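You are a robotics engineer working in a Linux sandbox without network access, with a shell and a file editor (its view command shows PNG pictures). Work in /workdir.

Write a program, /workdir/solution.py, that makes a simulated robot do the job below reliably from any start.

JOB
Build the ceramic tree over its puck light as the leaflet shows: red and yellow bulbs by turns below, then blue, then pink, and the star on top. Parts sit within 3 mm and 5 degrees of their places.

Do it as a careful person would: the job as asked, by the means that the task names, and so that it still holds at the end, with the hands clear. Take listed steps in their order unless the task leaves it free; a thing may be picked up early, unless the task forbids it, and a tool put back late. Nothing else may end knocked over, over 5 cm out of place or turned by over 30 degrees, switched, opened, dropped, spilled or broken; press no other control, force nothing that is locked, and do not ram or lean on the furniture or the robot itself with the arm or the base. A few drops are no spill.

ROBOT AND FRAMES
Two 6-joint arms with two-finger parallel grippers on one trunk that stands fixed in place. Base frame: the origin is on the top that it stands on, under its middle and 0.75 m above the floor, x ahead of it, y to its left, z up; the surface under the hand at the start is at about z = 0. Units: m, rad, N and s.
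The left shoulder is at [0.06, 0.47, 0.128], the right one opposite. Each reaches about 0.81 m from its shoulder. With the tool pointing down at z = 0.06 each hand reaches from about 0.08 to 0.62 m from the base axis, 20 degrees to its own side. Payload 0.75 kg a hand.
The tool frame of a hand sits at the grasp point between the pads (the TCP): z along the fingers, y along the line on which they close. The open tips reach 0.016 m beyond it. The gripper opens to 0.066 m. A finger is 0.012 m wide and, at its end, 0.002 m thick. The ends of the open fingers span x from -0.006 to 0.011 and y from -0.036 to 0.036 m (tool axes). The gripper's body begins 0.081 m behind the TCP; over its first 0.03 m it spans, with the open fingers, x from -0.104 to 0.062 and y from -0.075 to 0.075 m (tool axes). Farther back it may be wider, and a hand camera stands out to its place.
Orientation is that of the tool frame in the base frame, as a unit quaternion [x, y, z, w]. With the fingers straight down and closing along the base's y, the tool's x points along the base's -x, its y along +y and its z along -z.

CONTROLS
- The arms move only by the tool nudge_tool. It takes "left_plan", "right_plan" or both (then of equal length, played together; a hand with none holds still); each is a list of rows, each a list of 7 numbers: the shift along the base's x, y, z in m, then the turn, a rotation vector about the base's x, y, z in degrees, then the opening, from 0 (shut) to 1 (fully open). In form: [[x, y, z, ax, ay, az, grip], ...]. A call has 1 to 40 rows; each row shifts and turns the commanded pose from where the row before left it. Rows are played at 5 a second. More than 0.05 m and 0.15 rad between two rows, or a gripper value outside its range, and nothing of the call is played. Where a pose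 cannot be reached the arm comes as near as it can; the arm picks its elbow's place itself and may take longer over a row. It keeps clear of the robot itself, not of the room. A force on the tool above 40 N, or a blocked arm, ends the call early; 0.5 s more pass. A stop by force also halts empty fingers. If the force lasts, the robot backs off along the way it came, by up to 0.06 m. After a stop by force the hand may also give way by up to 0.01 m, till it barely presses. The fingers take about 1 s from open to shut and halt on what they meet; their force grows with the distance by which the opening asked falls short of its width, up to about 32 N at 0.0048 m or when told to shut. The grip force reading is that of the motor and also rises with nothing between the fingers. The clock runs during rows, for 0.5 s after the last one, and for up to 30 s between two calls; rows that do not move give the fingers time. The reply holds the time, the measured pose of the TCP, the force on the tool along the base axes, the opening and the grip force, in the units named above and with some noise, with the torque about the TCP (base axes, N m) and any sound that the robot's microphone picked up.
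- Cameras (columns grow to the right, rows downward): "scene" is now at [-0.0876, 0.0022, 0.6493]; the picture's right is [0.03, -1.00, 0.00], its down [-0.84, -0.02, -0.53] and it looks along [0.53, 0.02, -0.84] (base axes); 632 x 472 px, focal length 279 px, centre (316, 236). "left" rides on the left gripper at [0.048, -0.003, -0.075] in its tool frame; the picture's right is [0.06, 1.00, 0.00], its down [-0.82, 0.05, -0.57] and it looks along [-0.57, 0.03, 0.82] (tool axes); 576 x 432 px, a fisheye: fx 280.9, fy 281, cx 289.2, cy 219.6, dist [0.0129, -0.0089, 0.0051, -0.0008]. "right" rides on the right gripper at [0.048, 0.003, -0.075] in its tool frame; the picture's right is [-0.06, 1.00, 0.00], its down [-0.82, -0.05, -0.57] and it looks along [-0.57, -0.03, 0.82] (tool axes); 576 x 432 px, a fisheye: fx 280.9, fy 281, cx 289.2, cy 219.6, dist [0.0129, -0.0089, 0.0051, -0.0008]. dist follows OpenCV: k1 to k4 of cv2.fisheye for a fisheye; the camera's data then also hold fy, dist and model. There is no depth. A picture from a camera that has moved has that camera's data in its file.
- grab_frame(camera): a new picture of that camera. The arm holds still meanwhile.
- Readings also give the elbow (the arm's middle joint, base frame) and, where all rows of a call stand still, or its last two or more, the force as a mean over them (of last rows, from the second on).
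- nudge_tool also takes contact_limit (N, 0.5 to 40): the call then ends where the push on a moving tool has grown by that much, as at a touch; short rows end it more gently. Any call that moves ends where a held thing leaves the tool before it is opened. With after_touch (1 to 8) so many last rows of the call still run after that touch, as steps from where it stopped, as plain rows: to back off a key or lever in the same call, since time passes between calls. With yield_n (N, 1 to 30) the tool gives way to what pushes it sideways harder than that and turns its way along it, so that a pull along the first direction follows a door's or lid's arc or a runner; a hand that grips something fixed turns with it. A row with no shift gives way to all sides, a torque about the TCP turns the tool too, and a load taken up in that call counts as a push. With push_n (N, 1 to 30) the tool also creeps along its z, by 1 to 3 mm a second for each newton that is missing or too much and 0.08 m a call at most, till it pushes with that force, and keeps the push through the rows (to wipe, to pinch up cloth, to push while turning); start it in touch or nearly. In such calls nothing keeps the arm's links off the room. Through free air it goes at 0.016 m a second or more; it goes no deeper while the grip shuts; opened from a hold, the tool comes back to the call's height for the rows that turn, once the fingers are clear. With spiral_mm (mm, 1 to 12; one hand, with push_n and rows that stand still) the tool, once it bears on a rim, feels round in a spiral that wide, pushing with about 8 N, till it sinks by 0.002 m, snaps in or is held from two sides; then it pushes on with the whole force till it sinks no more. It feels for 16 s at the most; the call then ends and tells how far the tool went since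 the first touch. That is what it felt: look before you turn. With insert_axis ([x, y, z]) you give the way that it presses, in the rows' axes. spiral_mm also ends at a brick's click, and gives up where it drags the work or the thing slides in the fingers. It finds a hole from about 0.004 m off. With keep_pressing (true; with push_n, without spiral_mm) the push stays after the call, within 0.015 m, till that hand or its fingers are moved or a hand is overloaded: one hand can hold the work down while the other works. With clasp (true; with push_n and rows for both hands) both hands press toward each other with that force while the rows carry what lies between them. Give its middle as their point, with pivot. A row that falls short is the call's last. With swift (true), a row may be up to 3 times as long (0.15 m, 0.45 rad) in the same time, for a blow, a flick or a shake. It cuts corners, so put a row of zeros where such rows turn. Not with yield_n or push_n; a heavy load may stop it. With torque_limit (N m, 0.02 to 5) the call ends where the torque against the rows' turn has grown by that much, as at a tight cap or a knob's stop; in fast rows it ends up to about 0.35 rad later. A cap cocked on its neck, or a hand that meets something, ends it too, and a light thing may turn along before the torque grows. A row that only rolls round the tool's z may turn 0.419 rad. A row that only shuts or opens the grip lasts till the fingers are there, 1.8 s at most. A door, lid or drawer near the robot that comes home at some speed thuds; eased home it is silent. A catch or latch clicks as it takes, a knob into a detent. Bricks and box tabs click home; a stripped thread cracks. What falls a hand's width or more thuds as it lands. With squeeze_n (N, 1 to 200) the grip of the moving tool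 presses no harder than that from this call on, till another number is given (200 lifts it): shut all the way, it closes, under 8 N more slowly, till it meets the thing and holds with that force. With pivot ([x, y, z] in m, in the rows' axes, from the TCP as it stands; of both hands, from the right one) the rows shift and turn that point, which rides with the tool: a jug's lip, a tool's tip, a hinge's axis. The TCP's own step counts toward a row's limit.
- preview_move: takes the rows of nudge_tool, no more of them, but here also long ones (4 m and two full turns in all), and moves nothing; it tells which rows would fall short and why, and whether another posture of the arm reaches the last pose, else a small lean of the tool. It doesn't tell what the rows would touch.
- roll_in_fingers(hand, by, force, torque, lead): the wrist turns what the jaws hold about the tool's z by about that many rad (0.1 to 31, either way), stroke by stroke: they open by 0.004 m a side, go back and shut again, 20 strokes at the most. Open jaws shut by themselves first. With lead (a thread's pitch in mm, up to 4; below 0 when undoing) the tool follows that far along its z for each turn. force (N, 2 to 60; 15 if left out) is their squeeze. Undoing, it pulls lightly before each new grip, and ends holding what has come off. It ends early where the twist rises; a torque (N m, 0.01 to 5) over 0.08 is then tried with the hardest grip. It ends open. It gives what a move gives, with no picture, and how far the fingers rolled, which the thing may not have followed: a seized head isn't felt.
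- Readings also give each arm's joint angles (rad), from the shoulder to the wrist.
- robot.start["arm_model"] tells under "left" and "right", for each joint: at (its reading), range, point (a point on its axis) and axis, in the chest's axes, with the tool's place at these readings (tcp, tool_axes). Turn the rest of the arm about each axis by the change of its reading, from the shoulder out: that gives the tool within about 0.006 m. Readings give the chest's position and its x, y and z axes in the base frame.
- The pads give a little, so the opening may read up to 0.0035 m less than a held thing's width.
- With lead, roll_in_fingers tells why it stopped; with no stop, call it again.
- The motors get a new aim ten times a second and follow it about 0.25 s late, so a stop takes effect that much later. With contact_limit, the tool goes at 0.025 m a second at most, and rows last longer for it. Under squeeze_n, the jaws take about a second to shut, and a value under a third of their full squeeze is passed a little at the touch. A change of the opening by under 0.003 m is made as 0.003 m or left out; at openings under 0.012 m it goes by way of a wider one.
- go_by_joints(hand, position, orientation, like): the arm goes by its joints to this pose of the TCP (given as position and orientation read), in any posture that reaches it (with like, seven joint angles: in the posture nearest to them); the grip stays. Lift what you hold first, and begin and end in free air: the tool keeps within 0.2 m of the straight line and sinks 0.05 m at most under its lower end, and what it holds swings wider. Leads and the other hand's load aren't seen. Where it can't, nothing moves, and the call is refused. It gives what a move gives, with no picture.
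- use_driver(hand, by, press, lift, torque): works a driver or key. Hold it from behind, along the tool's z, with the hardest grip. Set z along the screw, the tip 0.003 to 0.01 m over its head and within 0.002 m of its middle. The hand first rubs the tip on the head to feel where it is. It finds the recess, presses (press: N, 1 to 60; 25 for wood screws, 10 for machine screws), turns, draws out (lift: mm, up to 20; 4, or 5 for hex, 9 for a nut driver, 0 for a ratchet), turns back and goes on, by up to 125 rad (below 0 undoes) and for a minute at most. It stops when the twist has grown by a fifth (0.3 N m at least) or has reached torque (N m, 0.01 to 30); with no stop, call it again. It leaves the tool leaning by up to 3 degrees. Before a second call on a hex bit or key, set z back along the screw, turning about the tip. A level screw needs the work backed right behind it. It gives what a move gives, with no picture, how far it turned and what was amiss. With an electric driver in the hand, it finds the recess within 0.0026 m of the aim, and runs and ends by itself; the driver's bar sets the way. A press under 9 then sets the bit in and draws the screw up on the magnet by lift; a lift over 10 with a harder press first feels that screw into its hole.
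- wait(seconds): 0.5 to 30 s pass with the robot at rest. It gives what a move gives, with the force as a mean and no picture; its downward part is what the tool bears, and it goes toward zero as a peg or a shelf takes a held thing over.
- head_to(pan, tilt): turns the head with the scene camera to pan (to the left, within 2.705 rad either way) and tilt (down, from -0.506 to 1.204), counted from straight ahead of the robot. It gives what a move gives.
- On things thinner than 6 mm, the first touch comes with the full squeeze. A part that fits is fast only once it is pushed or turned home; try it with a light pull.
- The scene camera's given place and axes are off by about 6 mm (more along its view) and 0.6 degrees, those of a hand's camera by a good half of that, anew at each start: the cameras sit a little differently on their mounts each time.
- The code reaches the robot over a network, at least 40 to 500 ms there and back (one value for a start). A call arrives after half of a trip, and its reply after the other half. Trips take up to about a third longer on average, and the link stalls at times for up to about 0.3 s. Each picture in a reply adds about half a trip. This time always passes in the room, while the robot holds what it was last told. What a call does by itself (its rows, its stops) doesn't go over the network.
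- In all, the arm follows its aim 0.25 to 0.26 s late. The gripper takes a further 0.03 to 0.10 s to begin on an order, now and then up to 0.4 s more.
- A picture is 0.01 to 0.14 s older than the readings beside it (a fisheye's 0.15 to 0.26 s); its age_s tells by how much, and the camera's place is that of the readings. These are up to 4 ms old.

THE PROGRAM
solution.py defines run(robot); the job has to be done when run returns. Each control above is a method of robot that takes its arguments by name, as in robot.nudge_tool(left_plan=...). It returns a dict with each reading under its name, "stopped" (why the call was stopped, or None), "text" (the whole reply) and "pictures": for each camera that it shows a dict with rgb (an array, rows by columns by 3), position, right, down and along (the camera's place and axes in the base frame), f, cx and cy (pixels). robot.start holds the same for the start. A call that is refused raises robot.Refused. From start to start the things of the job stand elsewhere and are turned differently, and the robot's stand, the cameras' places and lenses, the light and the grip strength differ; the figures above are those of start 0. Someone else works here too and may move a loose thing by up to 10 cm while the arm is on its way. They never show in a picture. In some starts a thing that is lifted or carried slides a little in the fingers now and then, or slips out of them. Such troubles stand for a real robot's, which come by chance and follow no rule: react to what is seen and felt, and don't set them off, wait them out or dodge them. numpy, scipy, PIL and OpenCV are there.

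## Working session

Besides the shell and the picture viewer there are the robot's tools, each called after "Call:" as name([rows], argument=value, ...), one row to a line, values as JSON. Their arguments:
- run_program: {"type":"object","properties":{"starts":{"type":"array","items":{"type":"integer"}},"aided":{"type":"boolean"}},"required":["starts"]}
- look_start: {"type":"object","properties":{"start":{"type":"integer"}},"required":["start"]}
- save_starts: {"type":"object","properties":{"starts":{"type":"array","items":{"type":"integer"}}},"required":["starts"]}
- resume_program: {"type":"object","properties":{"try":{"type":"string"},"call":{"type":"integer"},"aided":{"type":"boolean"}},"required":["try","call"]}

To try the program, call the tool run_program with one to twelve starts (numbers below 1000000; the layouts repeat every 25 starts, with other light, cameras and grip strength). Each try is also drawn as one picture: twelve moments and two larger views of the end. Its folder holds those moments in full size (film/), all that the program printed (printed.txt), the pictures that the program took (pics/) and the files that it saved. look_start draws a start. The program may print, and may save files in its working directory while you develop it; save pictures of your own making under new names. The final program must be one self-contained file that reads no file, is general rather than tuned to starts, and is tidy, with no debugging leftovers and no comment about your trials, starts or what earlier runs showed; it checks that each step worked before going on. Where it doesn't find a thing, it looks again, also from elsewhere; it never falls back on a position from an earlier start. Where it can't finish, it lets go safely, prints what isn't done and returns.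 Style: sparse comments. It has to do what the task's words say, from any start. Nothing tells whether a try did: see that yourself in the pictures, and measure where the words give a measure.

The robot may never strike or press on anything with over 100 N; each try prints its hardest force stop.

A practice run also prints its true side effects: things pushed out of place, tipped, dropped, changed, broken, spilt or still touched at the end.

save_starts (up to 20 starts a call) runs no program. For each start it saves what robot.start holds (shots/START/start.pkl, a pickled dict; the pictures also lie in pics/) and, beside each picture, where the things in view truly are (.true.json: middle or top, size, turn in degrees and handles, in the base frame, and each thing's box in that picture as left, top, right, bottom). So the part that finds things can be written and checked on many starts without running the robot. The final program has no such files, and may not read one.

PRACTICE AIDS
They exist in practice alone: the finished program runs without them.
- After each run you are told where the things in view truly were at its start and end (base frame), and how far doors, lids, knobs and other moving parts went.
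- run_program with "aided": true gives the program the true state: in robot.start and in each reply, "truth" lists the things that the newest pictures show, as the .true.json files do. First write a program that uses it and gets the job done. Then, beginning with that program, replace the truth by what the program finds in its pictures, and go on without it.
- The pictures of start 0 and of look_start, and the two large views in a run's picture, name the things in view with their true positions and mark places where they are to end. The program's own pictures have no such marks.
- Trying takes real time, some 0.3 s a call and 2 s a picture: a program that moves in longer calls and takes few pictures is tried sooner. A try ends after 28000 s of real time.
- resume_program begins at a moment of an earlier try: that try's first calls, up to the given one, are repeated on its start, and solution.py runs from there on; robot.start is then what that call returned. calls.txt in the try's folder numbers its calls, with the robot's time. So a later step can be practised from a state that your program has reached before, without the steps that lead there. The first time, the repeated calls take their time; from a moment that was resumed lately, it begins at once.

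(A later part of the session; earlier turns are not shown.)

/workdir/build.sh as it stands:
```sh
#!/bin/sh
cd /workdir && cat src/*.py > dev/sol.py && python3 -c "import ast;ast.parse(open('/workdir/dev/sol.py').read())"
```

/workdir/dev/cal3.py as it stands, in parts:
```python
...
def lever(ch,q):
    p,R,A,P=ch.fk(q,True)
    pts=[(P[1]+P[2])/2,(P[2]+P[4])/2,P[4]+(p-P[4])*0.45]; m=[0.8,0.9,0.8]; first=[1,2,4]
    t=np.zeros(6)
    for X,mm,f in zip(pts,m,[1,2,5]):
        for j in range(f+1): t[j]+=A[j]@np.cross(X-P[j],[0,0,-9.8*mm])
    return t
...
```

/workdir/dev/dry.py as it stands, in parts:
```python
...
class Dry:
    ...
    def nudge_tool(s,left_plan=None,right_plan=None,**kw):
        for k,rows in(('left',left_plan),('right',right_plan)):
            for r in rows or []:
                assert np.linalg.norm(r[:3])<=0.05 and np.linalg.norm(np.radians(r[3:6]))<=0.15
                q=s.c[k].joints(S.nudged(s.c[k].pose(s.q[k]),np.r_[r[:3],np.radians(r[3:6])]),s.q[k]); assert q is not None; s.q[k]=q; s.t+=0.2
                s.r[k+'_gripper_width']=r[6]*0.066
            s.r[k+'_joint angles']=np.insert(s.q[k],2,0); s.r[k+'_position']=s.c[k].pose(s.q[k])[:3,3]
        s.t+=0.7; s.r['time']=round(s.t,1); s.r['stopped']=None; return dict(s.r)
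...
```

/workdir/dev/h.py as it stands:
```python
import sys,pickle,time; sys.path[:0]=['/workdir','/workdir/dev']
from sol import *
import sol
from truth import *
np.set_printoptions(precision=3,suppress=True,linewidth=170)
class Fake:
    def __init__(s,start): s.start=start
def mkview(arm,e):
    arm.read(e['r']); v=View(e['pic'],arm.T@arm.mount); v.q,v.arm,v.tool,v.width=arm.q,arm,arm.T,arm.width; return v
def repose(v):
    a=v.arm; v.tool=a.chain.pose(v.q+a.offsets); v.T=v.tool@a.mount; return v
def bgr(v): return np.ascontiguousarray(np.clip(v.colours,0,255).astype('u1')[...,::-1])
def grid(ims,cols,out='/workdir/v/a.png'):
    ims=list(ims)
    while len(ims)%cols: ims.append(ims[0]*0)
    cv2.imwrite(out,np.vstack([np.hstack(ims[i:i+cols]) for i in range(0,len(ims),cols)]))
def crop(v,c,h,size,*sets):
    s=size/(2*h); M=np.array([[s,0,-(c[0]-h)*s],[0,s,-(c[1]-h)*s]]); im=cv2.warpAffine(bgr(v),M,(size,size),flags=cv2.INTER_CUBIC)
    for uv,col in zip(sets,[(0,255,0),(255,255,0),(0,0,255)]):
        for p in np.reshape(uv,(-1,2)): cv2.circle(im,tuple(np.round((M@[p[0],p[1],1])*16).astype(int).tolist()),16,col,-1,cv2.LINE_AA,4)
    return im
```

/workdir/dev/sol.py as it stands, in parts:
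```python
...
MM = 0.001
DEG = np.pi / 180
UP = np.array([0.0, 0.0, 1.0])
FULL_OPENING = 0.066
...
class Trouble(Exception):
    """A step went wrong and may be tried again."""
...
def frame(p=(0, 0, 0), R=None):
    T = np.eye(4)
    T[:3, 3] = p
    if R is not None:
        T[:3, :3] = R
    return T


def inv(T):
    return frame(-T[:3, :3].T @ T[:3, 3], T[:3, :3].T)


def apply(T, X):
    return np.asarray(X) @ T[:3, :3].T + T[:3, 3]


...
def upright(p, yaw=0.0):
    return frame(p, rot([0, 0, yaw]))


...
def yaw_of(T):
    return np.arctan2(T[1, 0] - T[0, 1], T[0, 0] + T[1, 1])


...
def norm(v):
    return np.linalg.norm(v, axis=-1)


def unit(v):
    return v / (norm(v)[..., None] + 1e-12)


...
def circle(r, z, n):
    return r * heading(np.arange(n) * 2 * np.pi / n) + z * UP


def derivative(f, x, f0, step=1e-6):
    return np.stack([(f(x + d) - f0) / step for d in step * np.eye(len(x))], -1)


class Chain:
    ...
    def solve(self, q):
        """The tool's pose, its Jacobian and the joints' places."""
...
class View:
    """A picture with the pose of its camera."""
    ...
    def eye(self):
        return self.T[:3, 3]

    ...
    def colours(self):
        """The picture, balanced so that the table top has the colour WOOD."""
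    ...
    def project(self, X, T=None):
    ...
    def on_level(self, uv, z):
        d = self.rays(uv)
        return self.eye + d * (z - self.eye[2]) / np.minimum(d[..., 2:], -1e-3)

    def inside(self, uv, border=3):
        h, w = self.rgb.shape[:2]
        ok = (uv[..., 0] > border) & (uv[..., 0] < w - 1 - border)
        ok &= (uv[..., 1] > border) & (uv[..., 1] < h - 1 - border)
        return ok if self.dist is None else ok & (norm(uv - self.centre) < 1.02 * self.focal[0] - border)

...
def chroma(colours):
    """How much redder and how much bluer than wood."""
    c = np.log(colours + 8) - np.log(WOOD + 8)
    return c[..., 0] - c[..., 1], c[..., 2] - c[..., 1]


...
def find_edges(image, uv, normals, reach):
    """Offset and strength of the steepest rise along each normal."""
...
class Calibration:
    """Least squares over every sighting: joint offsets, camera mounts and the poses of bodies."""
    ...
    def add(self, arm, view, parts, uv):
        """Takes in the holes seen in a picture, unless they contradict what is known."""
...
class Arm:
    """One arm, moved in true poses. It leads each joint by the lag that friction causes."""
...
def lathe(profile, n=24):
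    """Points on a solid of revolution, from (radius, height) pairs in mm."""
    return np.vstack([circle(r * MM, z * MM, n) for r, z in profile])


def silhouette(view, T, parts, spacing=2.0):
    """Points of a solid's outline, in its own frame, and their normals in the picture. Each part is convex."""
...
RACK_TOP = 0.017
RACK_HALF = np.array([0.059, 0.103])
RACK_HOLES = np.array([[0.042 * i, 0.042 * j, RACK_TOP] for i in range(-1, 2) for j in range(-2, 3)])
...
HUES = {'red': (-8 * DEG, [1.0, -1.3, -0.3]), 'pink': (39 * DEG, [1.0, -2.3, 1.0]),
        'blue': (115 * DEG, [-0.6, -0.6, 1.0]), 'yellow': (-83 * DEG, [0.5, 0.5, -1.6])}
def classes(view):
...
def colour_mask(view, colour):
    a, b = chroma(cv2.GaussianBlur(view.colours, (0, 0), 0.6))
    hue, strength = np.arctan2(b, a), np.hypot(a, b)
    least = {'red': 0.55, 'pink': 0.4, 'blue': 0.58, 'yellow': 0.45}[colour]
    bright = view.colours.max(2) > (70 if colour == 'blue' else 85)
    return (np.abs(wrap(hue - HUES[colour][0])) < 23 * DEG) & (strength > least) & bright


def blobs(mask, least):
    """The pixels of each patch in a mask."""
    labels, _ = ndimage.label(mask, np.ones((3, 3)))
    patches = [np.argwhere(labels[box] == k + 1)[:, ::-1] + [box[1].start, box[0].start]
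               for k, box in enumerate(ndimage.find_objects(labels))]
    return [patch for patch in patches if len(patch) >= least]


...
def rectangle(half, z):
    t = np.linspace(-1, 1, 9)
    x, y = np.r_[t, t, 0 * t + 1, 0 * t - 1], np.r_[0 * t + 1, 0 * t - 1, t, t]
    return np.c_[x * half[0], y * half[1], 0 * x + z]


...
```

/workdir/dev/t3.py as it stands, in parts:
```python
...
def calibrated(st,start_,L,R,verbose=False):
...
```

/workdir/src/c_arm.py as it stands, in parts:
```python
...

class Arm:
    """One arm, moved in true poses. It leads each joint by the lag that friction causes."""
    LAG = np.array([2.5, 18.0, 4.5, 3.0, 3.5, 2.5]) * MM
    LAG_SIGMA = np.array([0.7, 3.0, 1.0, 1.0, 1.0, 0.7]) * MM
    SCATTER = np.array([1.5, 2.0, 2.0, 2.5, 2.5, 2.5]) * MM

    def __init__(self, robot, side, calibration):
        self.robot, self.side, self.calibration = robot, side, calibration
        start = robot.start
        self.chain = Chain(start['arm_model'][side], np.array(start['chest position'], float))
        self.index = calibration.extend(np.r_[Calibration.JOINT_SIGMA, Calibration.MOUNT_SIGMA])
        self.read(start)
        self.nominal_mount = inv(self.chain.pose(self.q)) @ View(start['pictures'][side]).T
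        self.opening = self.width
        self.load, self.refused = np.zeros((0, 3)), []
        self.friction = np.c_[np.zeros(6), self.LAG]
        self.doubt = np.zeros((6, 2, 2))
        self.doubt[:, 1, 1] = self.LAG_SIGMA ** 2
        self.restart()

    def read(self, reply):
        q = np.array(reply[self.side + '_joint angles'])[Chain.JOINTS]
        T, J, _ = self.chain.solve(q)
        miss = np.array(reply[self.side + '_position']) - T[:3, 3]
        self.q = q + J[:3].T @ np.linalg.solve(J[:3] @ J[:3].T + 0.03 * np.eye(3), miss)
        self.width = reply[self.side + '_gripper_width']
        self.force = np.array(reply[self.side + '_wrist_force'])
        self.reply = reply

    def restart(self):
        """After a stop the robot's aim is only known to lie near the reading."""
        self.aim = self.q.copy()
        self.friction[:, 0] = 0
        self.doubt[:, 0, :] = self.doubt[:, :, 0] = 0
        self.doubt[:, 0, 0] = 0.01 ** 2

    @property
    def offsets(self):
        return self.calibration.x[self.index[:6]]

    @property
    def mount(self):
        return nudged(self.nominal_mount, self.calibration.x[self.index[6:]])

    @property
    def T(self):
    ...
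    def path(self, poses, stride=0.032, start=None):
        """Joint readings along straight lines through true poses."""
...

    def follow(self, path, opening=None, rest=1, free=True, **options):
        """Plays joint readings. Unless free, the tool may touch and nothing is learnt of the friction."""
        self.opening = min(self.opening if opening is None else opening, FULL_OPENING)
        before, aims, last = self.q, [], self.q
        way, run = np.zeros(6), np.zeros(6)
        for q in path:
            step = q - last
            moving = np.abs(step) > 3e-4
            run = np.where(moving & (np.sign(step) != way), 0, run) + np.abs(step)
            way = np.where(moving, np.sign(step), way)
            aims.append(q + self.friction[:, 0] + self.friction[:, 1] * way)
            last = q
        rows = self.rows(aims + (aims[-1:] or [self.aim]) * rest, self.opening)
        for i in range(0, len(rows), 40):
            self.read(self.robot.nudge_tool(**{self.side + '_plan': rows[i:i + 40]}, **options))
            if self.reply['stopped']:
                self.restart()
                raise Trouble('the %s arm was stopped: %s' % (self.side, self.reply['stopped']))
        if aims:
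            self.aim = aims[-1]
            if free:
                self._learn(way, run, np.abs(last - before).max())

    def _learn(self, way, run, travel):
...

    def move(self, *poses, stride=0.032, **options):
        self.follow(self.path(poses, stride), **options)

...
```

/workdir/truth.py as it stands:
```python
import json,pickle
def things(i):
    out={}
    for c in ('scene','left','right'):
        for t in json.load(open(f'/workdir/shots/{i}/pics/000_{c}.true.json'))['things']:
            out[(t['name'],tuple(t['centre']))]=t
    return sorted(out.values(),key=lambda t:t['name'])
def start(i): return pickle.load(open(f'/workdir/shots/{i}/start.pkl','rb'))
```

```bash
cd /workdir && cat > dev/t7.py <<'E'
from h import *
for st in (0,3,13):
    V,X=pickle.load(open(f'/workdir/runs/009_start{st}/views.pkl','rb')); s=start(st); cal=Calibration()
    for side in ('left','right'):
        c=Arm(Fake(s),side,cal).chain; M=[m for m in X['moves'] if m[0]==side]
        if st==0:
            for m in M[:20]: print(side[0],'q',m[4],'d',np.round(m[4]-m[1],2),'err',np.round((m[3]-m[4])*1000).astype(int))
        if side=='left': continue
        F=[];E=[];W=[]
        for m in M:
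            T,J,P=c.solve(m[4]); lever=lambda p,j:np.cross(J[3:,j],p-P[j])[2]
            F.append([[lever(P[2],j)*(j<2),lever(P[4],j)*(j<3),lever(apply(T,[0,0,-0.1]),j)] for j in range(6)]); E.append(m[3]-m[4]); W.append(np.sign(m[2]-m[1])*(np.abs(m[2]-m[1])>0.01))
        F,E,W=map(np.array,(F,E,W))
        for j in range(6):
            k=W[:,j]!=0; A=np.c_[np.ones(k.sum()),W[k,j],F[k,j][:,{0:[],1:[0,2],2:[2],3:[2],4:[2],5:[]}[j]]]; x=np.linalg.lstsq(A,E[k,j],rcond=None)[0]
            print(st,j,k.sum(),x*1000,'res',np.std(E[k,j]-A@x)*1000)
E
cd dev; python3 t7.py
```

```text
l q [ 0.063 -0.234  1.576  0.002  1.796  0.065] d [ 0.06 -0.19  0.19  0.   -0.01  0.06] err [  7 -19  12   1  -6   4]
l q [ 0.732 -0.213  2.007  0.     1.354 -0.009] d [ 0.67  0.02  0.43 -0.   -0.44 -0.07] err [12 26 -6 -2 -3  7]
l q [ 0.845 -0.288  2.162 -0.145  1.229  1.435] d [ 0.11 -0.07  0.15 -0.15 -0.13  1.44] err [-16 -20  12  13 -24 -18]
l q [ 0.537 -0.294  2.181  0.261  1.205 -1.421] d [-0.31 -0.01  0.02  0.41 -0.02 -2.86] err [  5 -15   7  -9 -18  -1]
l q [ 0.705 -0.848  2.602  0.033  0.831  0.035] d [ 0.17 -0.55  0.42 -0.23 -0.37  1.46] err [ -7   6   2   7 -10 -13]
l q [0.822 0.485 1.285 0.065 1.222 0.023] d [ 0.12  1.33 -1.32  0.03  0.39 -0.01] err [ -2  13 -31   2  21 -10]
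l q [ 1.026  0.268  1.642 -0.471  0.958  1.203] d [ 0.2  -0.22  0.36 -0.54 -0.26  1.18] err [ -7 -31  -4  13  -5 -12]
l q [1.145 0.48  1.185 0.061 1.114 0.03 ] d [ 0.12  0.21 -0.46  0.53  0.16 -1.17] err [ -5  10 -25  10  19 -17]
l q [ 1.364  0.416  1.473 -0.649  0.916  1.286] d [ 0.22 -0.06  0.29 -0.71 -0.2   1.26] err [ -5 -36   0   7 -10  -4]
l q [ 0.062 -0.243  1.576  0.056  1.787  0.086] d [-1.3  -0.66  0.1   0.71  0.87 -1.2 ] err [-5 14 -7  8  1 -4]
r q [ 0.064 -0.228  1.573  0.002  1.796  0.063] d [-0.29 -0.14  0.16  0.   -0.02 -0.28] err [  1 -25  14  -2  -5   1]
r q [0.706 0.657 0.805 0.003 1.7   0.003] d [ 0.64  0.89 -0.77  0.   -0.1  -0.06] err [  5  19 -35  -3  15  -3]
r q [ 0.506  0.431  1.332  0.391  1.25  -1.311] d [-0.2  -0.23  0.53  0.39 -0.45 -1.31] err [  3 -39   4 -12 -15   6]
r q [ 0.853  0.41   1.363 -0.335  1.225  1.325] d [ 0.35 -0.02  0.03 -0.73 -0.02  2.64] err [ -4 -32  -8  11   0  -5]
r q [ 0.795 -0.185  2.007  0.051  1.274  0.003] d [-0.06 -0.59  0.64  0.39  0.05 -1.32] err [  4 -16   5   0  -1   5]
r q [ 0.691 -0.228  2.18   0.236  1.171 -1.566] d [-0.1  -0.04  0.17  0.19 -0.1  -1.57] err [  7 -18  11 -13 -26   6]
r q [ 0.869 -0.234  2.188 -0.183  1.147  1.623] d [ 0.18 -0.01  0.01 -0.42 -0.02  3.19] err [ -9 -12   6  12 -18 -13]
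r q [ 0.646 -0.258  2.279  0.202  0.969 -0.84 ] d [-0.22 -0.02  0.09  0.38 -0.18 -2.46] err [  6  -8   8  -7 -21   2]
r q [ 0.452 -0.859  2.768  0.042  0.487  0.009] d [-0.19 -0.6   0.49 -0.16 -0.48  0.85] err [  8  15   4 -15 -21  17]
r q [-0.019 -0.224  2.329  0.583  1.193 -1.906] d [-0.47  0.63 -0.44  0.54  0.71 -1.92] err [ 12  12  -4  -2 -26   9]
r q [ 0.383 -0.279  2.232  0.012  1.127  1.522] d [ 0.4  -0.06 -0.1  -0.57 -0.07  3.43] err [-11  -7   4  16 -20 -14]
r q [1.055 0.569 1.14  0.054 1.412 0.01 ] d [ 0.67  0.85 -1.09  0.04  0.29 -1.51] err [  1  24 -41  -1  21  -8]
r q [ 0.749  0.355  1.604  0.803  1.134 -1.667] d [-0.31 -0.21  0.46  0.75 -0.28 -1.68] err [  2 -37   5  -4 -20   0]
r q [ 1.264  0.269  1.643 -0.518  0.982  1.335] d [ 0.51 -0.09  0.04 -1.32 -0.15  3.  ] err [ -4 -25  -5   6  -4  -2]
r q [1.267 0.337 1.578 0.045 1.201 0.017] d [ 0.    0.07 -0.06  0.56  0.22 -1.32] err [ -5  14 -12  -4   5  -4]
r q [ 1.011 -0.014  2.219  0.972  0.579 -1.482] d [-0.26 -0.35  0.64  0.93 -0.62 -1.5 ] err [  3 -17   0   1 -18  -1]
r q [ 1.435  0.222  1.787 -0.358  1.072  1.576] d [ 0.42  0.24 -0.43 -1.33  0.49  3.06] err [-7 16 -9  7 -3 -7]
r q [0.987 0.414 1.243 0.026 1.457 1.178] d [-0.45  0.19 -0.54  0.38  0.39 -0.4 ] err [-8  4 -9 15 -4 -9]
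r q [0.988 0.415 1.322 0.031 1.363 1.178] d [ 0.    0.    0.08  0.   -0.09 -0.  ] err [-4  7  0 17 -8 -5]
r q [0.988 0.416 1.325 0.037 1.368 1.178] d [-0.    0.    0.    0.01  0.   -0.  ] err [-3  7  0 12 -1 -4]
0 0 23 [ 0.952 -2.359] res 5.779684589981985
0 1 27 [ -50.253   23.497  297.522 -195.333] res 6.8750627919815095
0 2 42 [ 50.01    8.276 190.203] res 9.470558622590119
0 3 24 [   0.739    3.566 -313.374] res 8.740380809501099
0 4 42 [ -5.129   3.608 -48.39 ] res 11.41076995315592
0 5 24 [-1.216 -0.8  ] res 7.473467616150809
3 0 23 [-2.119 -1.575] res 5.838032968061928
3 1 25 [ -8.213  17.99  133.262 -28.239] res 8.198002985927252
3 2 40 [18.     8.092 59.512] res 7.317164422025245
3 3 23 [   0.961    1.335 -193.486] res 7.631519393951033
3 4 39 [  -6.537    2.956 -137.409] res 7.894216897488529
3 5 28 [-6.921 -1.12 ] res 5.933022411836334
13 0 23 [ 2.765 -0.937] res 4.924047853684279
13 1 26 [ -23.915   17.944  229.688 -111.409] res 7.936756239675917
13 2 43 [-1.35   6.285  5.614] res 9.247228215823032
13 3 24 [  -3.868   -0.386 -116.441] res 9.607134803698056
13 4 39 [ -6.379   3.29  -84.283] res 11.63372692879703
13 5 26 [3.228 0.033] res 9.936449856449325
```

```bash
cd /workdir && cat > dev/t7.py <<'E'
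from h import *
for st in (0,3,13):
    V,X=pickle.load(open(f'/workdir/runs/009_start{st}/views.pkl','rb')); s=start(st); cal=Calibration()
    for side in ('left','right'):
        c=Arm(Fake(s),side,cal).chain; M=[m for m in X['moves'] if m[0]==side]
        A=[];b=[];jj=[];big=[]
        for m in M:
            T,J,P=c.solve(m[4]); lever=lambda p,j:np.cross(J[3:,j],p-P[j])[2]
            Ji=np.linalg.inv(J); G=np.c_[Ji[:,:3],Ji[:,3:]@T[:3,:3]]; d=m[2]-m[1]
            for j in range(6):
                if abs(d[j])<0.012: continue
                g=np.zeros(4); 
                if j==1: g[0]=lever(apply(T,[0,0,-0.1]),1)
                if j==2: g[1]=lever(apply(T,[0,0,-0.1]),2)
                if j in(3,4): g[j-1]=lever(apply(T,[-0.02,0,-0.1]),j)
                A.append(np.r_[G[j],np.eye(6)[j]*np.sign(d[j]),g]); b.append(m[3][j]-m[4][j]); jj.append(j)
        A,b,jj=map(np.array,(A,b,jj))
        for n in (12,16):
            x=np.linalg.lstsq(A[:,:n],b,rcond=None)[0]; r=b-A[:,:n]@x
            print(st,side[0],np.round(x*1000,1),'res',np.array([np.std(r[jj==j])*1000 for j in range(6)]).round(1))
E
cd dev; python3 t7.py
```

```text
0 l [ 1.4  0.3 -1.4  0.6 10.2 -0.8  2.9 16.5  7.8  3.3  8.9  3.4] res [ 5.7 13.2  6.   3.2  4.4  6.8]
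0 l [  2.7   0.3  -5.1  -1.3  18.8  -3.5   6.2  15.3   5.8   5.3   3.4   6.5  48.9   8.6 121.8  25.4] res [4.7 9.6 5.  2.5 2.  7.1]
0 r [ 0.7 -0.2 -3.2  4.9 11.6  0.2  0.9 18.5  4.5  3.7  5.3  3.6] res [2.5 9.4 6.8 3.9 5.6 4.3]
0 r [  1.7   0.4  -7.1   5.1  17.2   2.4   2.7  19.5   6.9   3.2   2.6   4.9  51.5  19.3  99.  -20.9] res [2.1 4.4 5.  2.5 4.3 4. ]
3 l [  1.3  -0.4  -8.5 -22.7   8.6  -2.2   1.2  13.8   3.4   1.9   4.4   2.6] res [ 2.3 10.7  5.3  3.5  4.4  2.7]
3 l [  2.   -0.5 -11.8 -22.8  17.4  -4.3   3.4  13.    3.5   2.7   1.8   5.1  39.6  17.6 148.5 119.1] res [2.4 8.6 4.1 3.3 2.7 2.8]
3 r [ 0.6 -2.  -1.9  5.8  8.5 -1.9  0.2 17.   5.4  2.8  4.7  3.1] res [ 2.7 11.6  5.5  4.   4.9  4.6]
3 r [ 1.1 -1.5 -4.8  5.8 13.3 -1.1  2.  16.3  8.4  2.7  2.3  4.  46.3 21.3 49.7 18.5] res [1.8 7.2 4.7 2.5 4.4 3.9]
13 l [  1.5  -0.5  -8.  -23.1   6.8  -7.3   1.7  11.3   7.8   3.7   5.5   6.2] res [ 2.7 12.5 12.4  5.5 11.   4.9]
13 l [  1.9   0.  -10.8 -23.2  19.7 -11.1   3.9  10.3   7.2   4.1   0.3  10.6  35.3  11.4 303.1 383.8] res [ 3.1  9.7 11.9  4.8  7.8  5.1]
13 r [-0.1 -0.4 -1.7  8.8  7.7  2.1  1.4 15.2  3.2  2.8  6.6  4.6] res [ 2.9 10.   6.1  3.   5.8  3.7]
13 r [ 0.6 -0.  -5.1  8.7 13.5  3.5  3.2 14.9  5.9  2.5  3.5  5.9 41.7 19.9 99.2 56.6] res [2.7 6.7 5.2 2.6 4.6 3.7]
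```

```bash
cd /workdir && python3 - <<'E'
p='/workdir/src/c_arm.py'
s=open(p).read()
a=s.index("class Arm:"); b=s.index("    def __init__(self, robot, side")
s=s[:a]+'''class Lag:
    """A Kalman filter for how far the joints come to rest from their aim.

    Its state: a shift and turn of the robot's own aim, each joint's friction, the sag, and a local rest.
    """
    SIGMA = np.array([2, 2, 4, 15, 6, 5, 0.8, 3, 1.5, 1, 1, 1, 10, 8, 50, 50, 1.5, 5, 3.5, 1.5, 3, 2.5]) * MM
    SCATTER = np.array([1.5, 2.0, 2.0, 2.2, 2.2, 2.2]) * MM

    def __init__(self, chain):
        self.chain = chain
        self.x = np.r_[1.5, 0, -7, 0, 15, 0, 2.7, 18, 6, 2.8, 3, 3.3, 45, 19, 100, 30, np.zeros(6)] * MM
        self.P = np.diag(self.SIGMA ** 2)

    def terms(self, q, way):
        T, J, joints = self.chain.solve(q)
        back = np.linalg.solve(J.T @ J + 1e-5 * np.eye(6), J.T)
        levers = np.cross(J[3:].T, apply(T, [-0.01, 0, -0.1]) - joints)[:, 2]
        return np.hstack([back[:, :3], back[:, 3:] @ T[:3, :3], np.diag(way), np.diag(levers)[:, 1:5], np.eye(6)])

    def lead(self, q, way):
        return self.terms(q, way) @ self.x

    def doubt(self, shift, turn):
        self.P[:6, :6] += np.diag(np.repeat([shift, turn], 3) ** 2)

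    def wander(self, travel):
        keep = np.r_[np.ones(16), np.full(6, np.exp(-0.02 - travel / 0.6))]
        self.x, self.P = self.x * keep, self.P * np.outer(keep, keep) + np.diag(self.SIGMA ** 2 * (1 - keep ** 2))

    def learn(self, q, way, error):
        moved = way != 0
        H = self.terms(q, way)[moved]
        surprise = error[moved] - H @ self.x
        if moved.any() and np.abs(surprise).max() > 0.03:
            self.doubt(0.005, 0.01)
        gain = self.P @ H.T @ np.linalg.inv(H @ self.P @ H.T + np.diag(self.SCATTER[moved] ** 2))
        self.x, self.P = self.x + gain @ surprise, self.P - gain @ H @ self.P


class Arm:
    """One arm, moved in true poses. It leads each joint by the lag that friction and weight cause."""

'''+s[b:]
a=s.index("        self.friction = np.c_"); b=s.index("    def read(self, reply)")
s=s[:a]+"        self.aim, self.lag = self.q, Lag(self.chain)\n\n"+s[b:]
a=s.index("    def restart(self)"); b=s.index("    @property\n    def offsets")
s=s[:a]+s[b:]
a=s.index("    def follow(self"); b=s.index("    def move(self")
s=s[:a]+'''    def follow(self, path, opening=None, rest=1, free=True, **options):
        """Plays joint readings. Unless free, the tool may touch, and nothing is learnt of the lag."""
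        self.opening = min(self.opening if opening is None else opening, FULL_OPENING)
        aims, last, way = [], self.q, np.zeros(6)
        if path:
            self.lag.wander(np.abs(path[-1] - last)[1:5].max())
        for q in path:
            way = np.where(np.abs(q - last) > 4e-4, np.sign(q - last), way)
            aims.append(q + self.lag.lead(q, way))
            last = q
        rows = self.rows(aims + (aims[-1:] or [self.aim]) * rest, self.opening)
        for i in range(0, len(rows), 40):
            self.read(self.robot.nudge_tool(**{self.side + '_plan': rows[i:i + 40]}, **options))
            if self.reply['stopped']:
                self.aim, self.lag.x[:6] = self.q, 0
                self.lag.doubt(0.005, 0.01)
                raise Trouble('the %s arm was stopped: %s' % (self.side, self.reply['stopped']))
        if aims:
            self.aim = aims[-1]
            if free:
                self.lag.learn(self.q, way, self.aim - self.q)

'''+s[b:]
open(p,'w').write(s)
E
./build.sh
cat >> dev/h.py <<'E'
def load(run):
    V,X=pickle.load(open(f'/workdir/runs/{run}/views.pkl','rb')); out=[]
    for d in V:
        v=View.__new__(View); v.__dict__.update(d); out.append(v)
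    return out,X
E
cat > dev/t8.py <<'E'
from h import *
ims=[]
for st in (0,3,13):
    V,X=load(f'009_start{st}'); th=X['things']; print(th['rack'][:3,3],np.degrees(yaw_of(th['rack'])))
    for v in V:
        if v.side=='right' and v.tag in('star','base','puck'):
            c={'star':apply(th['rack'],RACK_HOLES[10])+0.02*UP,'base':th['base'][:3,3]+0.05*UP,'puck':th['puck light'][:3,3]+0.02*UP}[v.tag]
            ims.append(crop(v,v.project(c),80,200,v.project(apply(th['rack'],RACK_HOLES))))
grid(ims,9)
E
cd dev; python3 t8.py
```

```text
[ 0.259 -0.286  0.001] -0.2175778959138895
[ 0.263 -0.287  0.   ] -0.6240637972693381
[ 0.319 -0.282  0.001] 0.37625044391462115
```

View /workdir/v/a.png

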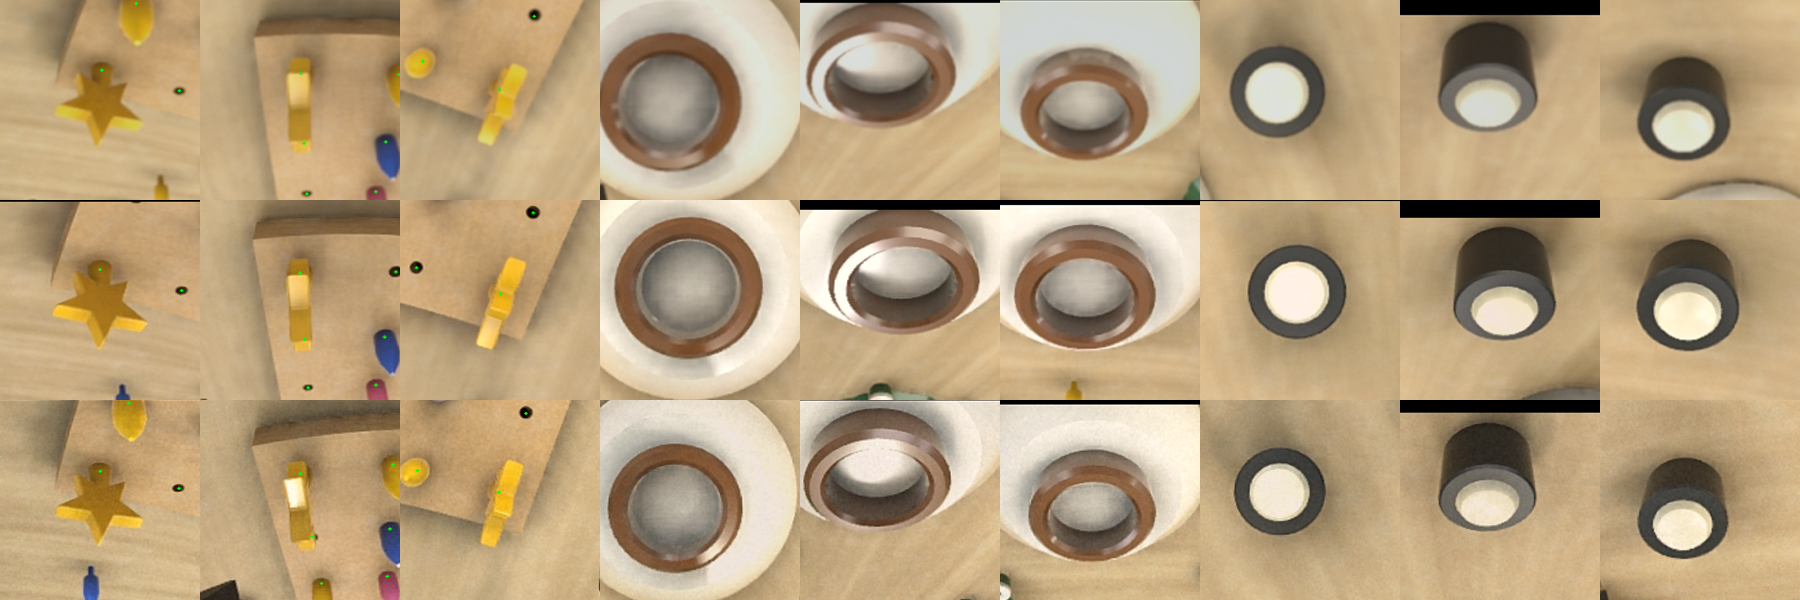

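```bash
cd /workdir && cat > dev/shape.py <<'E'
from h import *
from scipy.optimize import least_squares
def sd(v,T,parts,uv):
    H=[cv2.convexHull(v.project(apply(T,p)).astype('f4')*16) for p in parts]
    return np.array([max(cv2.pointPolygonTest(h,(u*16,w*16),True) for h in H) for u,w in uv.tolist()])/16
def fitshape(views,image,make,p0,reaches=(8,4,2.5,2.5),least=12,prior=None):
    p=np.array(p0,float); p0=p.copy()
    for reach in reaches:
        E=[]
        for v in views:
            T,parts=make(p); X,n=silhouette(v,T,parts); uv=v.project(apply(T,X)); o,s=find_edges(image(v),uv,n,reach); k=(s>least)&v.inside(uv); E.append((uv+n*o[:,None])[k])
        def f(q):
            T,parts=make(q); return np.concatenate([sd(v,T,parts,e) for v,e in zip(views,E)]+[(q-p0)*0.05])
        r=least_squares(f,p,loss='soft_l1',f_scale=0.5,diff_step=None,x_scale=1.0,jac=lambda q:derivative(f,q,f(q),0.05),max_nfev=12); p=r.x
    return p,np.median(np.abs(r.fun))
def show(v,T,parts,h=70,size=260):
    X,n=silhouette(v,T,parts); uv=v.project(apply(T,X)); return crop(v,uv.mean(0),h,size,uv)
def starparts(R,r,zc,t,rs,z0):
    a=np.pi/2+np.arange(10)*np.pi/5; rad=np.where(np.arange(10)%2,r,R); P=np.c_[0*a,rad*np.cos(a),zc+rad*np.sin(a)]
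    kites=[np.array([P[k-1],P[k],P[k+1],[0,0,zc]]) for k in range(0,10,2)]
    return [np.vstack([k+[t/2,0,0],k-[t/2,0,0]])*MM for k in kites]+[lathe([(rs,z0),(rs,zc-r)],12)]
if __name__=='__main__':
    ims=[]
    for st in (0,3,13):
        V,X=load(f'009_start{st}'); th=X['things']; R=lambda tag:[v for v in V if v.side=='right' and v.tag==tag]
        mk=lambda p:(frame([p[0]*MM,p[1]*MM,0]),[lathe([(p[2],p[3]),(p[2],p[4]),(p[2]-p[6],p[5])],48)])
        img=lambda v:v.colours[...,2]+v.colours[...,1]
        vs=R('base'); c=v0=None
        m=classes(vs[0])['brown']; P=max(blobs(m&(chroma(vs[0].colours)[0]>0.15),50),key=len); c=vs[0].on_level(P.mean(0),0.06)*1000
        p,e=fitshape(vs,img,mk,[c[0],c[1],27,45,57,60,3],(14,8,4,2.5,2.5)); print(st,'collar',p,e); ims+=[show(v,*mk(p),85) for v in vs[:2]]
        mk=lambda p:(frame([p[0]*MM,p[1]*MM,0]),[lathe([(p[2],p[3]),(p[4],p[5])],48)])
        vs=R('puck'); c=th['puck light'][:3,3]; v=vs[0]; P=min(blobs(classes(v)['bright'],300),key=lambda P:norm(v.on_level(P.mean(0),0.035)-c)); c=v.on_level(P.mean(0),0.035)*1000
        p,e=fitshape(vs,lambda v:-v.colours[...,1],mk,[c[0],c[1],12.5,33,11,36]); print(st,'lens',p,e); ims+=[show(v,*mk(p)) for v in vs[1:2]]
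        mk=lambda p:(frame([p[0]*MM,p[1]*MM,0]),[lathe([(p[2],0),(p[2],p[3])],48)])
        p,e=fitshape(vs,lambda v:v.colours[...,0],mk,[p[0],p[1],18.5,33]); print(st,'puck',p,e); ims+=[show(v,*mk(p)) for v in vs[1:2]]
        c=apply(th['rack'],RACK_HOLES[10])*1000; vs=R('star')
        mk=lambda p:(upright([p[0]*MM,p[1]*MM,0],p[2]*DEG),starparts(*p[3:],18))
        p,e=fitshape(vs,lambda v:-v.colours@np.float32(HUES['yellow'][1]),mk,[c[0],c[1],0,20,8.5,42,7,4.5],(10,6,4,2.5,2.5)); print(st,'star',p,c,e); ims+=[show(v,*mk(p),55) for v in vs]
    grid(ims,7)
E
cd dev; python3 shape.py
```

```text
0 collar [303.779 -51.157  27.817  35.017  48.983  51.835   3.533] 0.41497661701100236
0 lens [184.495 -80.986  12.127  29.575  10.381  32.818] 0.367002670329974
0 puck [184.532 -80.765  18.282  28.527] 0.4133430839121526
0 star [ 300.381 -370.168   -0.274   20.129    8.213   41.451    7.228    5.255] [ 300.19  -370.187   17.541] 0.3484961751019519
3 collar [310.719 -52.669  27.99   35.487  48.838  52.11    3.2  ] 0.12348844503568568
3 lens [  99.204 -125.462   12.057   29.954   10.215   33.312] 0.08176135387917416
3 puck [  99.166 -125.403   18.375   29.086] 0.2325147702837212
3 star [ 304.363 -371.794   -0.812   20.145    8.181   40.979    7.501    5.185] [ 304.41  -371.807   17.074] 0.32894814773961684
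13 collar [362.235 -46.517  27.937  35.446  48.899  51.723   3.522] 0.17078345049101346
13 lens [ 210.419 -122.173   12.031   29.332   10.426   32.412] 0.17654273416211508
13 puck [ 210.469 -122.17    18.36    28.398] 0.21301268790358147
13 star [ 361.135 -365.806    0.816   20.105    8.491   41.917    7.24     5.337] [ 361.127 -365.656   17.976] 0.3897929090638443
```

View /workdir/v/a.png

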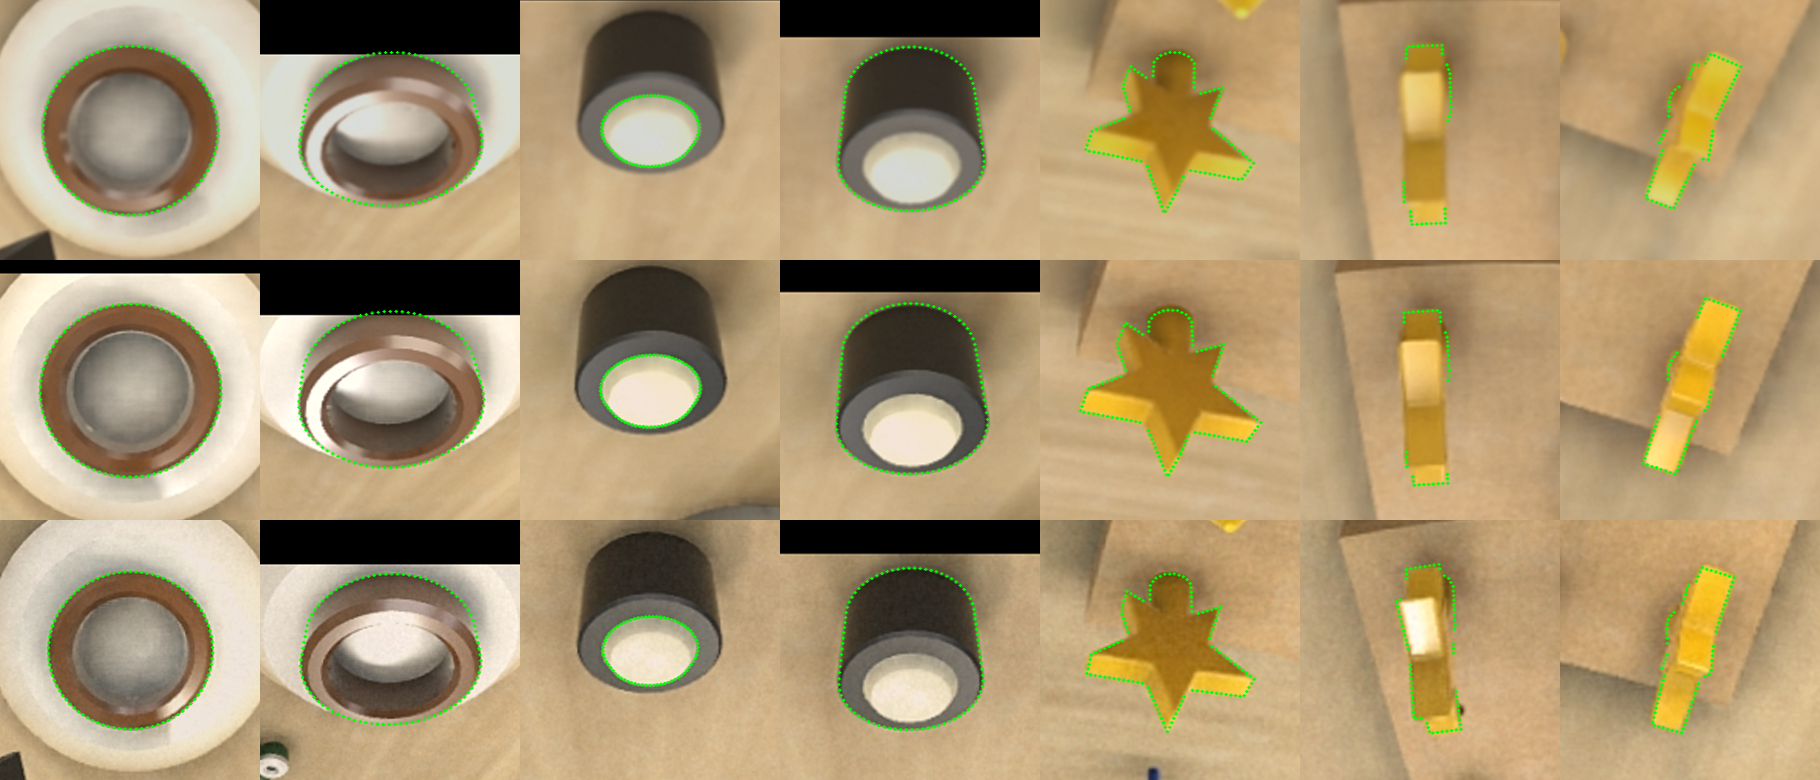

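```bash
cd /workdir && cat > dev/shape2.py <<'E'
from shape import *
import t3
ims=[]
bp=lambda p:[lathe([(p[0]-1.3,p[1]),(p[0],p[1]+1.3),(p[0],p[2]),(p[3],29),(p[4],33),(0.9,p[5])]),lathe([(p[6],0),(p[6],p[1])],12)]
for st in (0,3,13):
    V,X=load(f'009_start{st}'); th=X['things']; off=None
    for t in things(st):
        if 'bulb' not in t['name'] or abs(t['centre'][2]-0.019)>0.002: continue
        col=t['name'].split()[0]; c=np.array(t['centre']); vs=[];pos=[]
        for v in V:
            if v.side!='right' or norm(v.eye-c)>0.24: continue
            bl=[b for b in blobs(colour_mask(v,col),60) if norm(v.on_level(b.mean(0),0.021)-c)<0.012 and v.inside(b,8).all()]
            if bl: vs.append(v); pos.append(v.on_level(bl[0].mean(0),0.021))
        if len(vs)<3 or min(unit(v.eye-c)[2] for v in vs)>0.7: continue
        c=np.median(pos,0)*1000; mk=lambda p:(frame([p[0]*MM,p[1]*MM,0]),bp(p[2:]))
        p,e=fitshape(vs,lambda v:-v.colours@np.float32(HUES[col][1]),mk,[c[0],c[1],6.2,10,24,4.9,3.1,37,2.3],(4,2.5,2.5)); print(st,col,len(vs),p,round(e,2))
        v=min(vs,key=lambda v:unit(v.eye-c/1000)[2]); ims.append(show(v,*mk(p),35,200))
grid(ims,9)
L,R=pickle.load(open('/workdir/runs/005_start0/survey.pkl','rb')); cal,bodies,views=t3.calibrated(0,start(0),L,R); ims=[]
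img=lambda v:v.colours@np.float32([1,-0.8,0])
for name,idx,side,p0 in (('large',(4,),'left',[70,29,60,21,72,75]),('medium',(8,9),'left',[47,21,52,15,64,67]),('small',(7,),'right',[28,12,52,9,64,68])):
    mk=lambda p:(bodies[name].T,[lathe([(p[0],0),(p[1],p[2])],48),lathe([(p[3],p[2]),(p[3],p[4]),(p[3]-3,p[5])],48)])
    vs=[views[side][i] for i in idx]; p,e=fitshape(vs,img,mk,p0,(6,4,2.5)); print(name,p,e); ims+=[show(v,*mk(p),110,400) for v in vs]
grid(ims,4,'/workdir/v/b.png')
a,b=cv2.imread('/workdir/v/a.png'),cv2.imread('/workdir/v/b.png'); cv2.imwrite('/workdir/v/a.png',np.vstack([a[:200,:1600],b]))
E
cd dev; python3 shape2.py; python3 - <<'E'
import sys; sys.path.insert(0,'/workdir')
from truth import *
seen=set()
for t in things(0):
    if t['name'] not in seen: seen.add(t['name']); print({k:v for k,v in t.items() if k!='box'})
E
```

```text
3 pink 3 [ 373.704 -146.727    5.983   10.141   23.971    4.621    2.648   35.95     2.247] 0.07
13 red 5 [ 405.809 -151.56     5.924   10.478   24.251    4.707    2.872   36.788    2.059] 0.11
large [74.099 35.526 54.022 21.426 72.831 73.803] 0.4769374377213068
medium [50.043 27.349 47.476 15.553 66.807 67.723] 0.49045176554454567
small [30.734 13.182 46.037  9.419 63.379 66.987] 0.795206508862091
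{'name': 'blue peg bulb', 'centre': [0.223, -0.243, 0.026], 'size': [0.013, 0.013, 0.037], 'yaw': -90.0, 'tilt': 0, 'foot_top_z': [0.007, 0.044]}
{'name': 'large tree tier', 'centre': [0.265, 0.294, 0.038], 'size': [0.157, 0.179, 0.075], 'yaw': -111.0, 'tilt': 0, 'foot_top_z': [0.0, 0.075]}
{'name': 'medium tree tier', 'centre': [0.42, 0.092, 0.034], 'size': [0.127, 0.122, 0.067], 'yaw': -82.0, 'tilt': 0, 'foot_top_z': [0.0, 0.067]}
{'name': 'pink peg bulb', 'centre': [0.402, -0.234, 0.019], 'size': [0.013, 0.013, 0.037], 'yaw': 164.0, 'tilt': 0, 'foot_top_z': [0.0, 0.037]}
{'name': 'puck light', 'centre': [0.191, -0.08, 0.018], 'size': [0.037, 0.037, 0.036], 'yaw': 66.0, 'tilt': 0, 'foot_top_z': [0.0, 0.036]}
{'name': 'red peg bulb', 'centre': [0.155, -0.265, 0.019], 'size': [0.013, 0.013, 0.037], 'yaw': -27.0, 'tilt': 0, 'foot_top_z': [0.0, 0.037]}
{'name': 'small tree tier', 'centre': [0.457, -0.14, 0.034], 'size': [0.083, 0.078, 0.068], 'yaw': 8.0, 'tilt': 0, 'foot_top_z': [0.0, 0.068]}
{'name': 'yellow peg bulb', 'centre': [0.265, -0.369, 0.026], 'size': [0.013, 0.013, 0.037], 'yaw': -90.0, 'tilt': 0, 'foot_top_z': [0.007, 0.044]}
```

View /workdir/v/a.png

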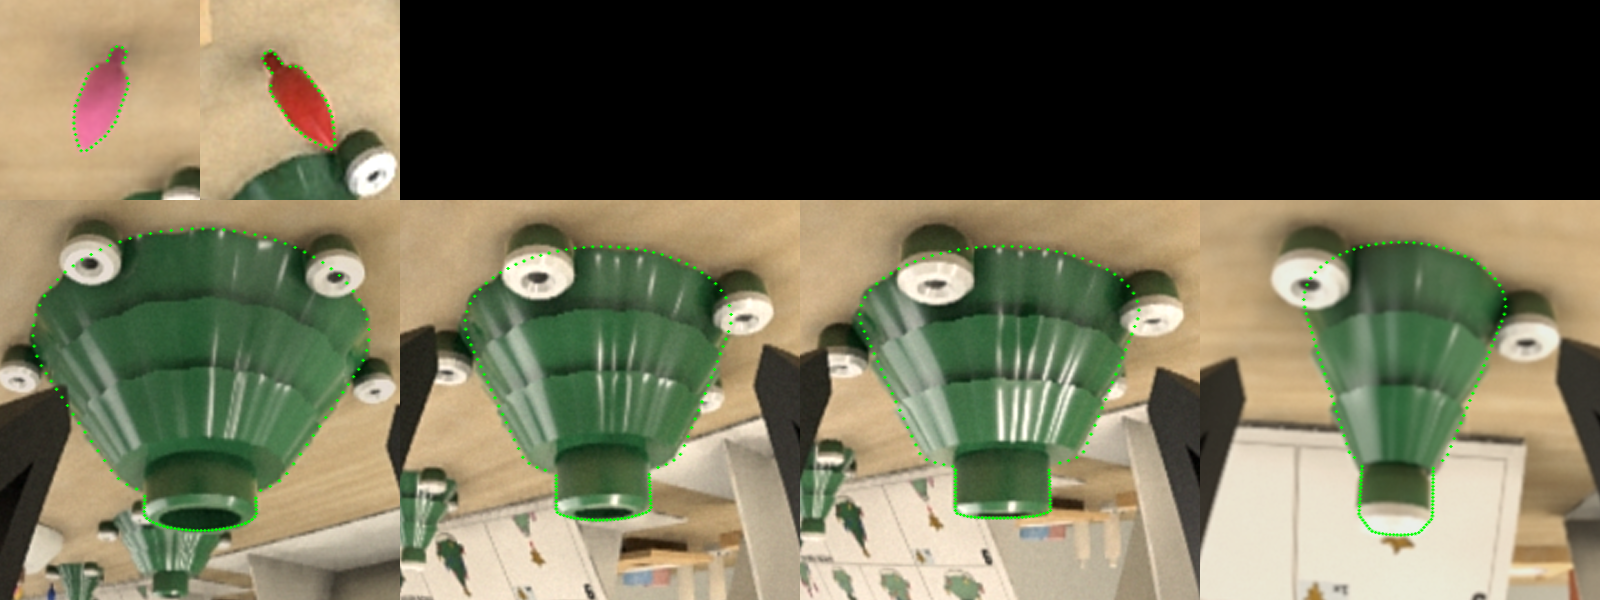

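```bash
cd /workdir && cat > dev/shape3.py <<'E'
from shape import *
ims=[]
for st,c in ((3,(310.719,-52.669)),(13,(362.235,-46.517))):
    V,X=load(f'009_start{st}'); th=X['things']; vs=[v for v in V if v.side=='right' and v.tag=='base']; T=frame([c[0]*MM,c[1]*MM,0])
    for v in vs[:2]:
        ims.append(crop(v,v.project(apply(T,0.045*UP)),70,400,v.project(apply(T,circle(0.0195,0.035,30))),v.project(apply(T,circle(0.021,0.052,30))),v.project(apply(T,circle(0.043,0.035,60)))))
    P=apply(th['rack'],RACK_HOLES)
    for tag,k in (('star',1),('star',0)):
        v=[v for v in V if v.tag==tag][k]; ims.append(crop(v,v.project(P[11]),14,400,v.project(P[11]+circle(0.003,0,12))))
    v=[v for v in V if v.tag=='rack'][1]; ims.append(crop(v,v.project(P[7]),150,400,v.project(apply(th['rack'],rectangle(RACK_HALF,RACK_TOP)))))
    v=vs[0]; ims.append(crop(v,v.project(apply(T,0.02*UP)),130,400,v.project(apply(T,lathe([(62,5),(54,25)],30)))))
grid(ims[:4]+ims[4:6]+ims[8:10],4)
E
cd dev; python3 shape3.py
```

```text
(no output)
```

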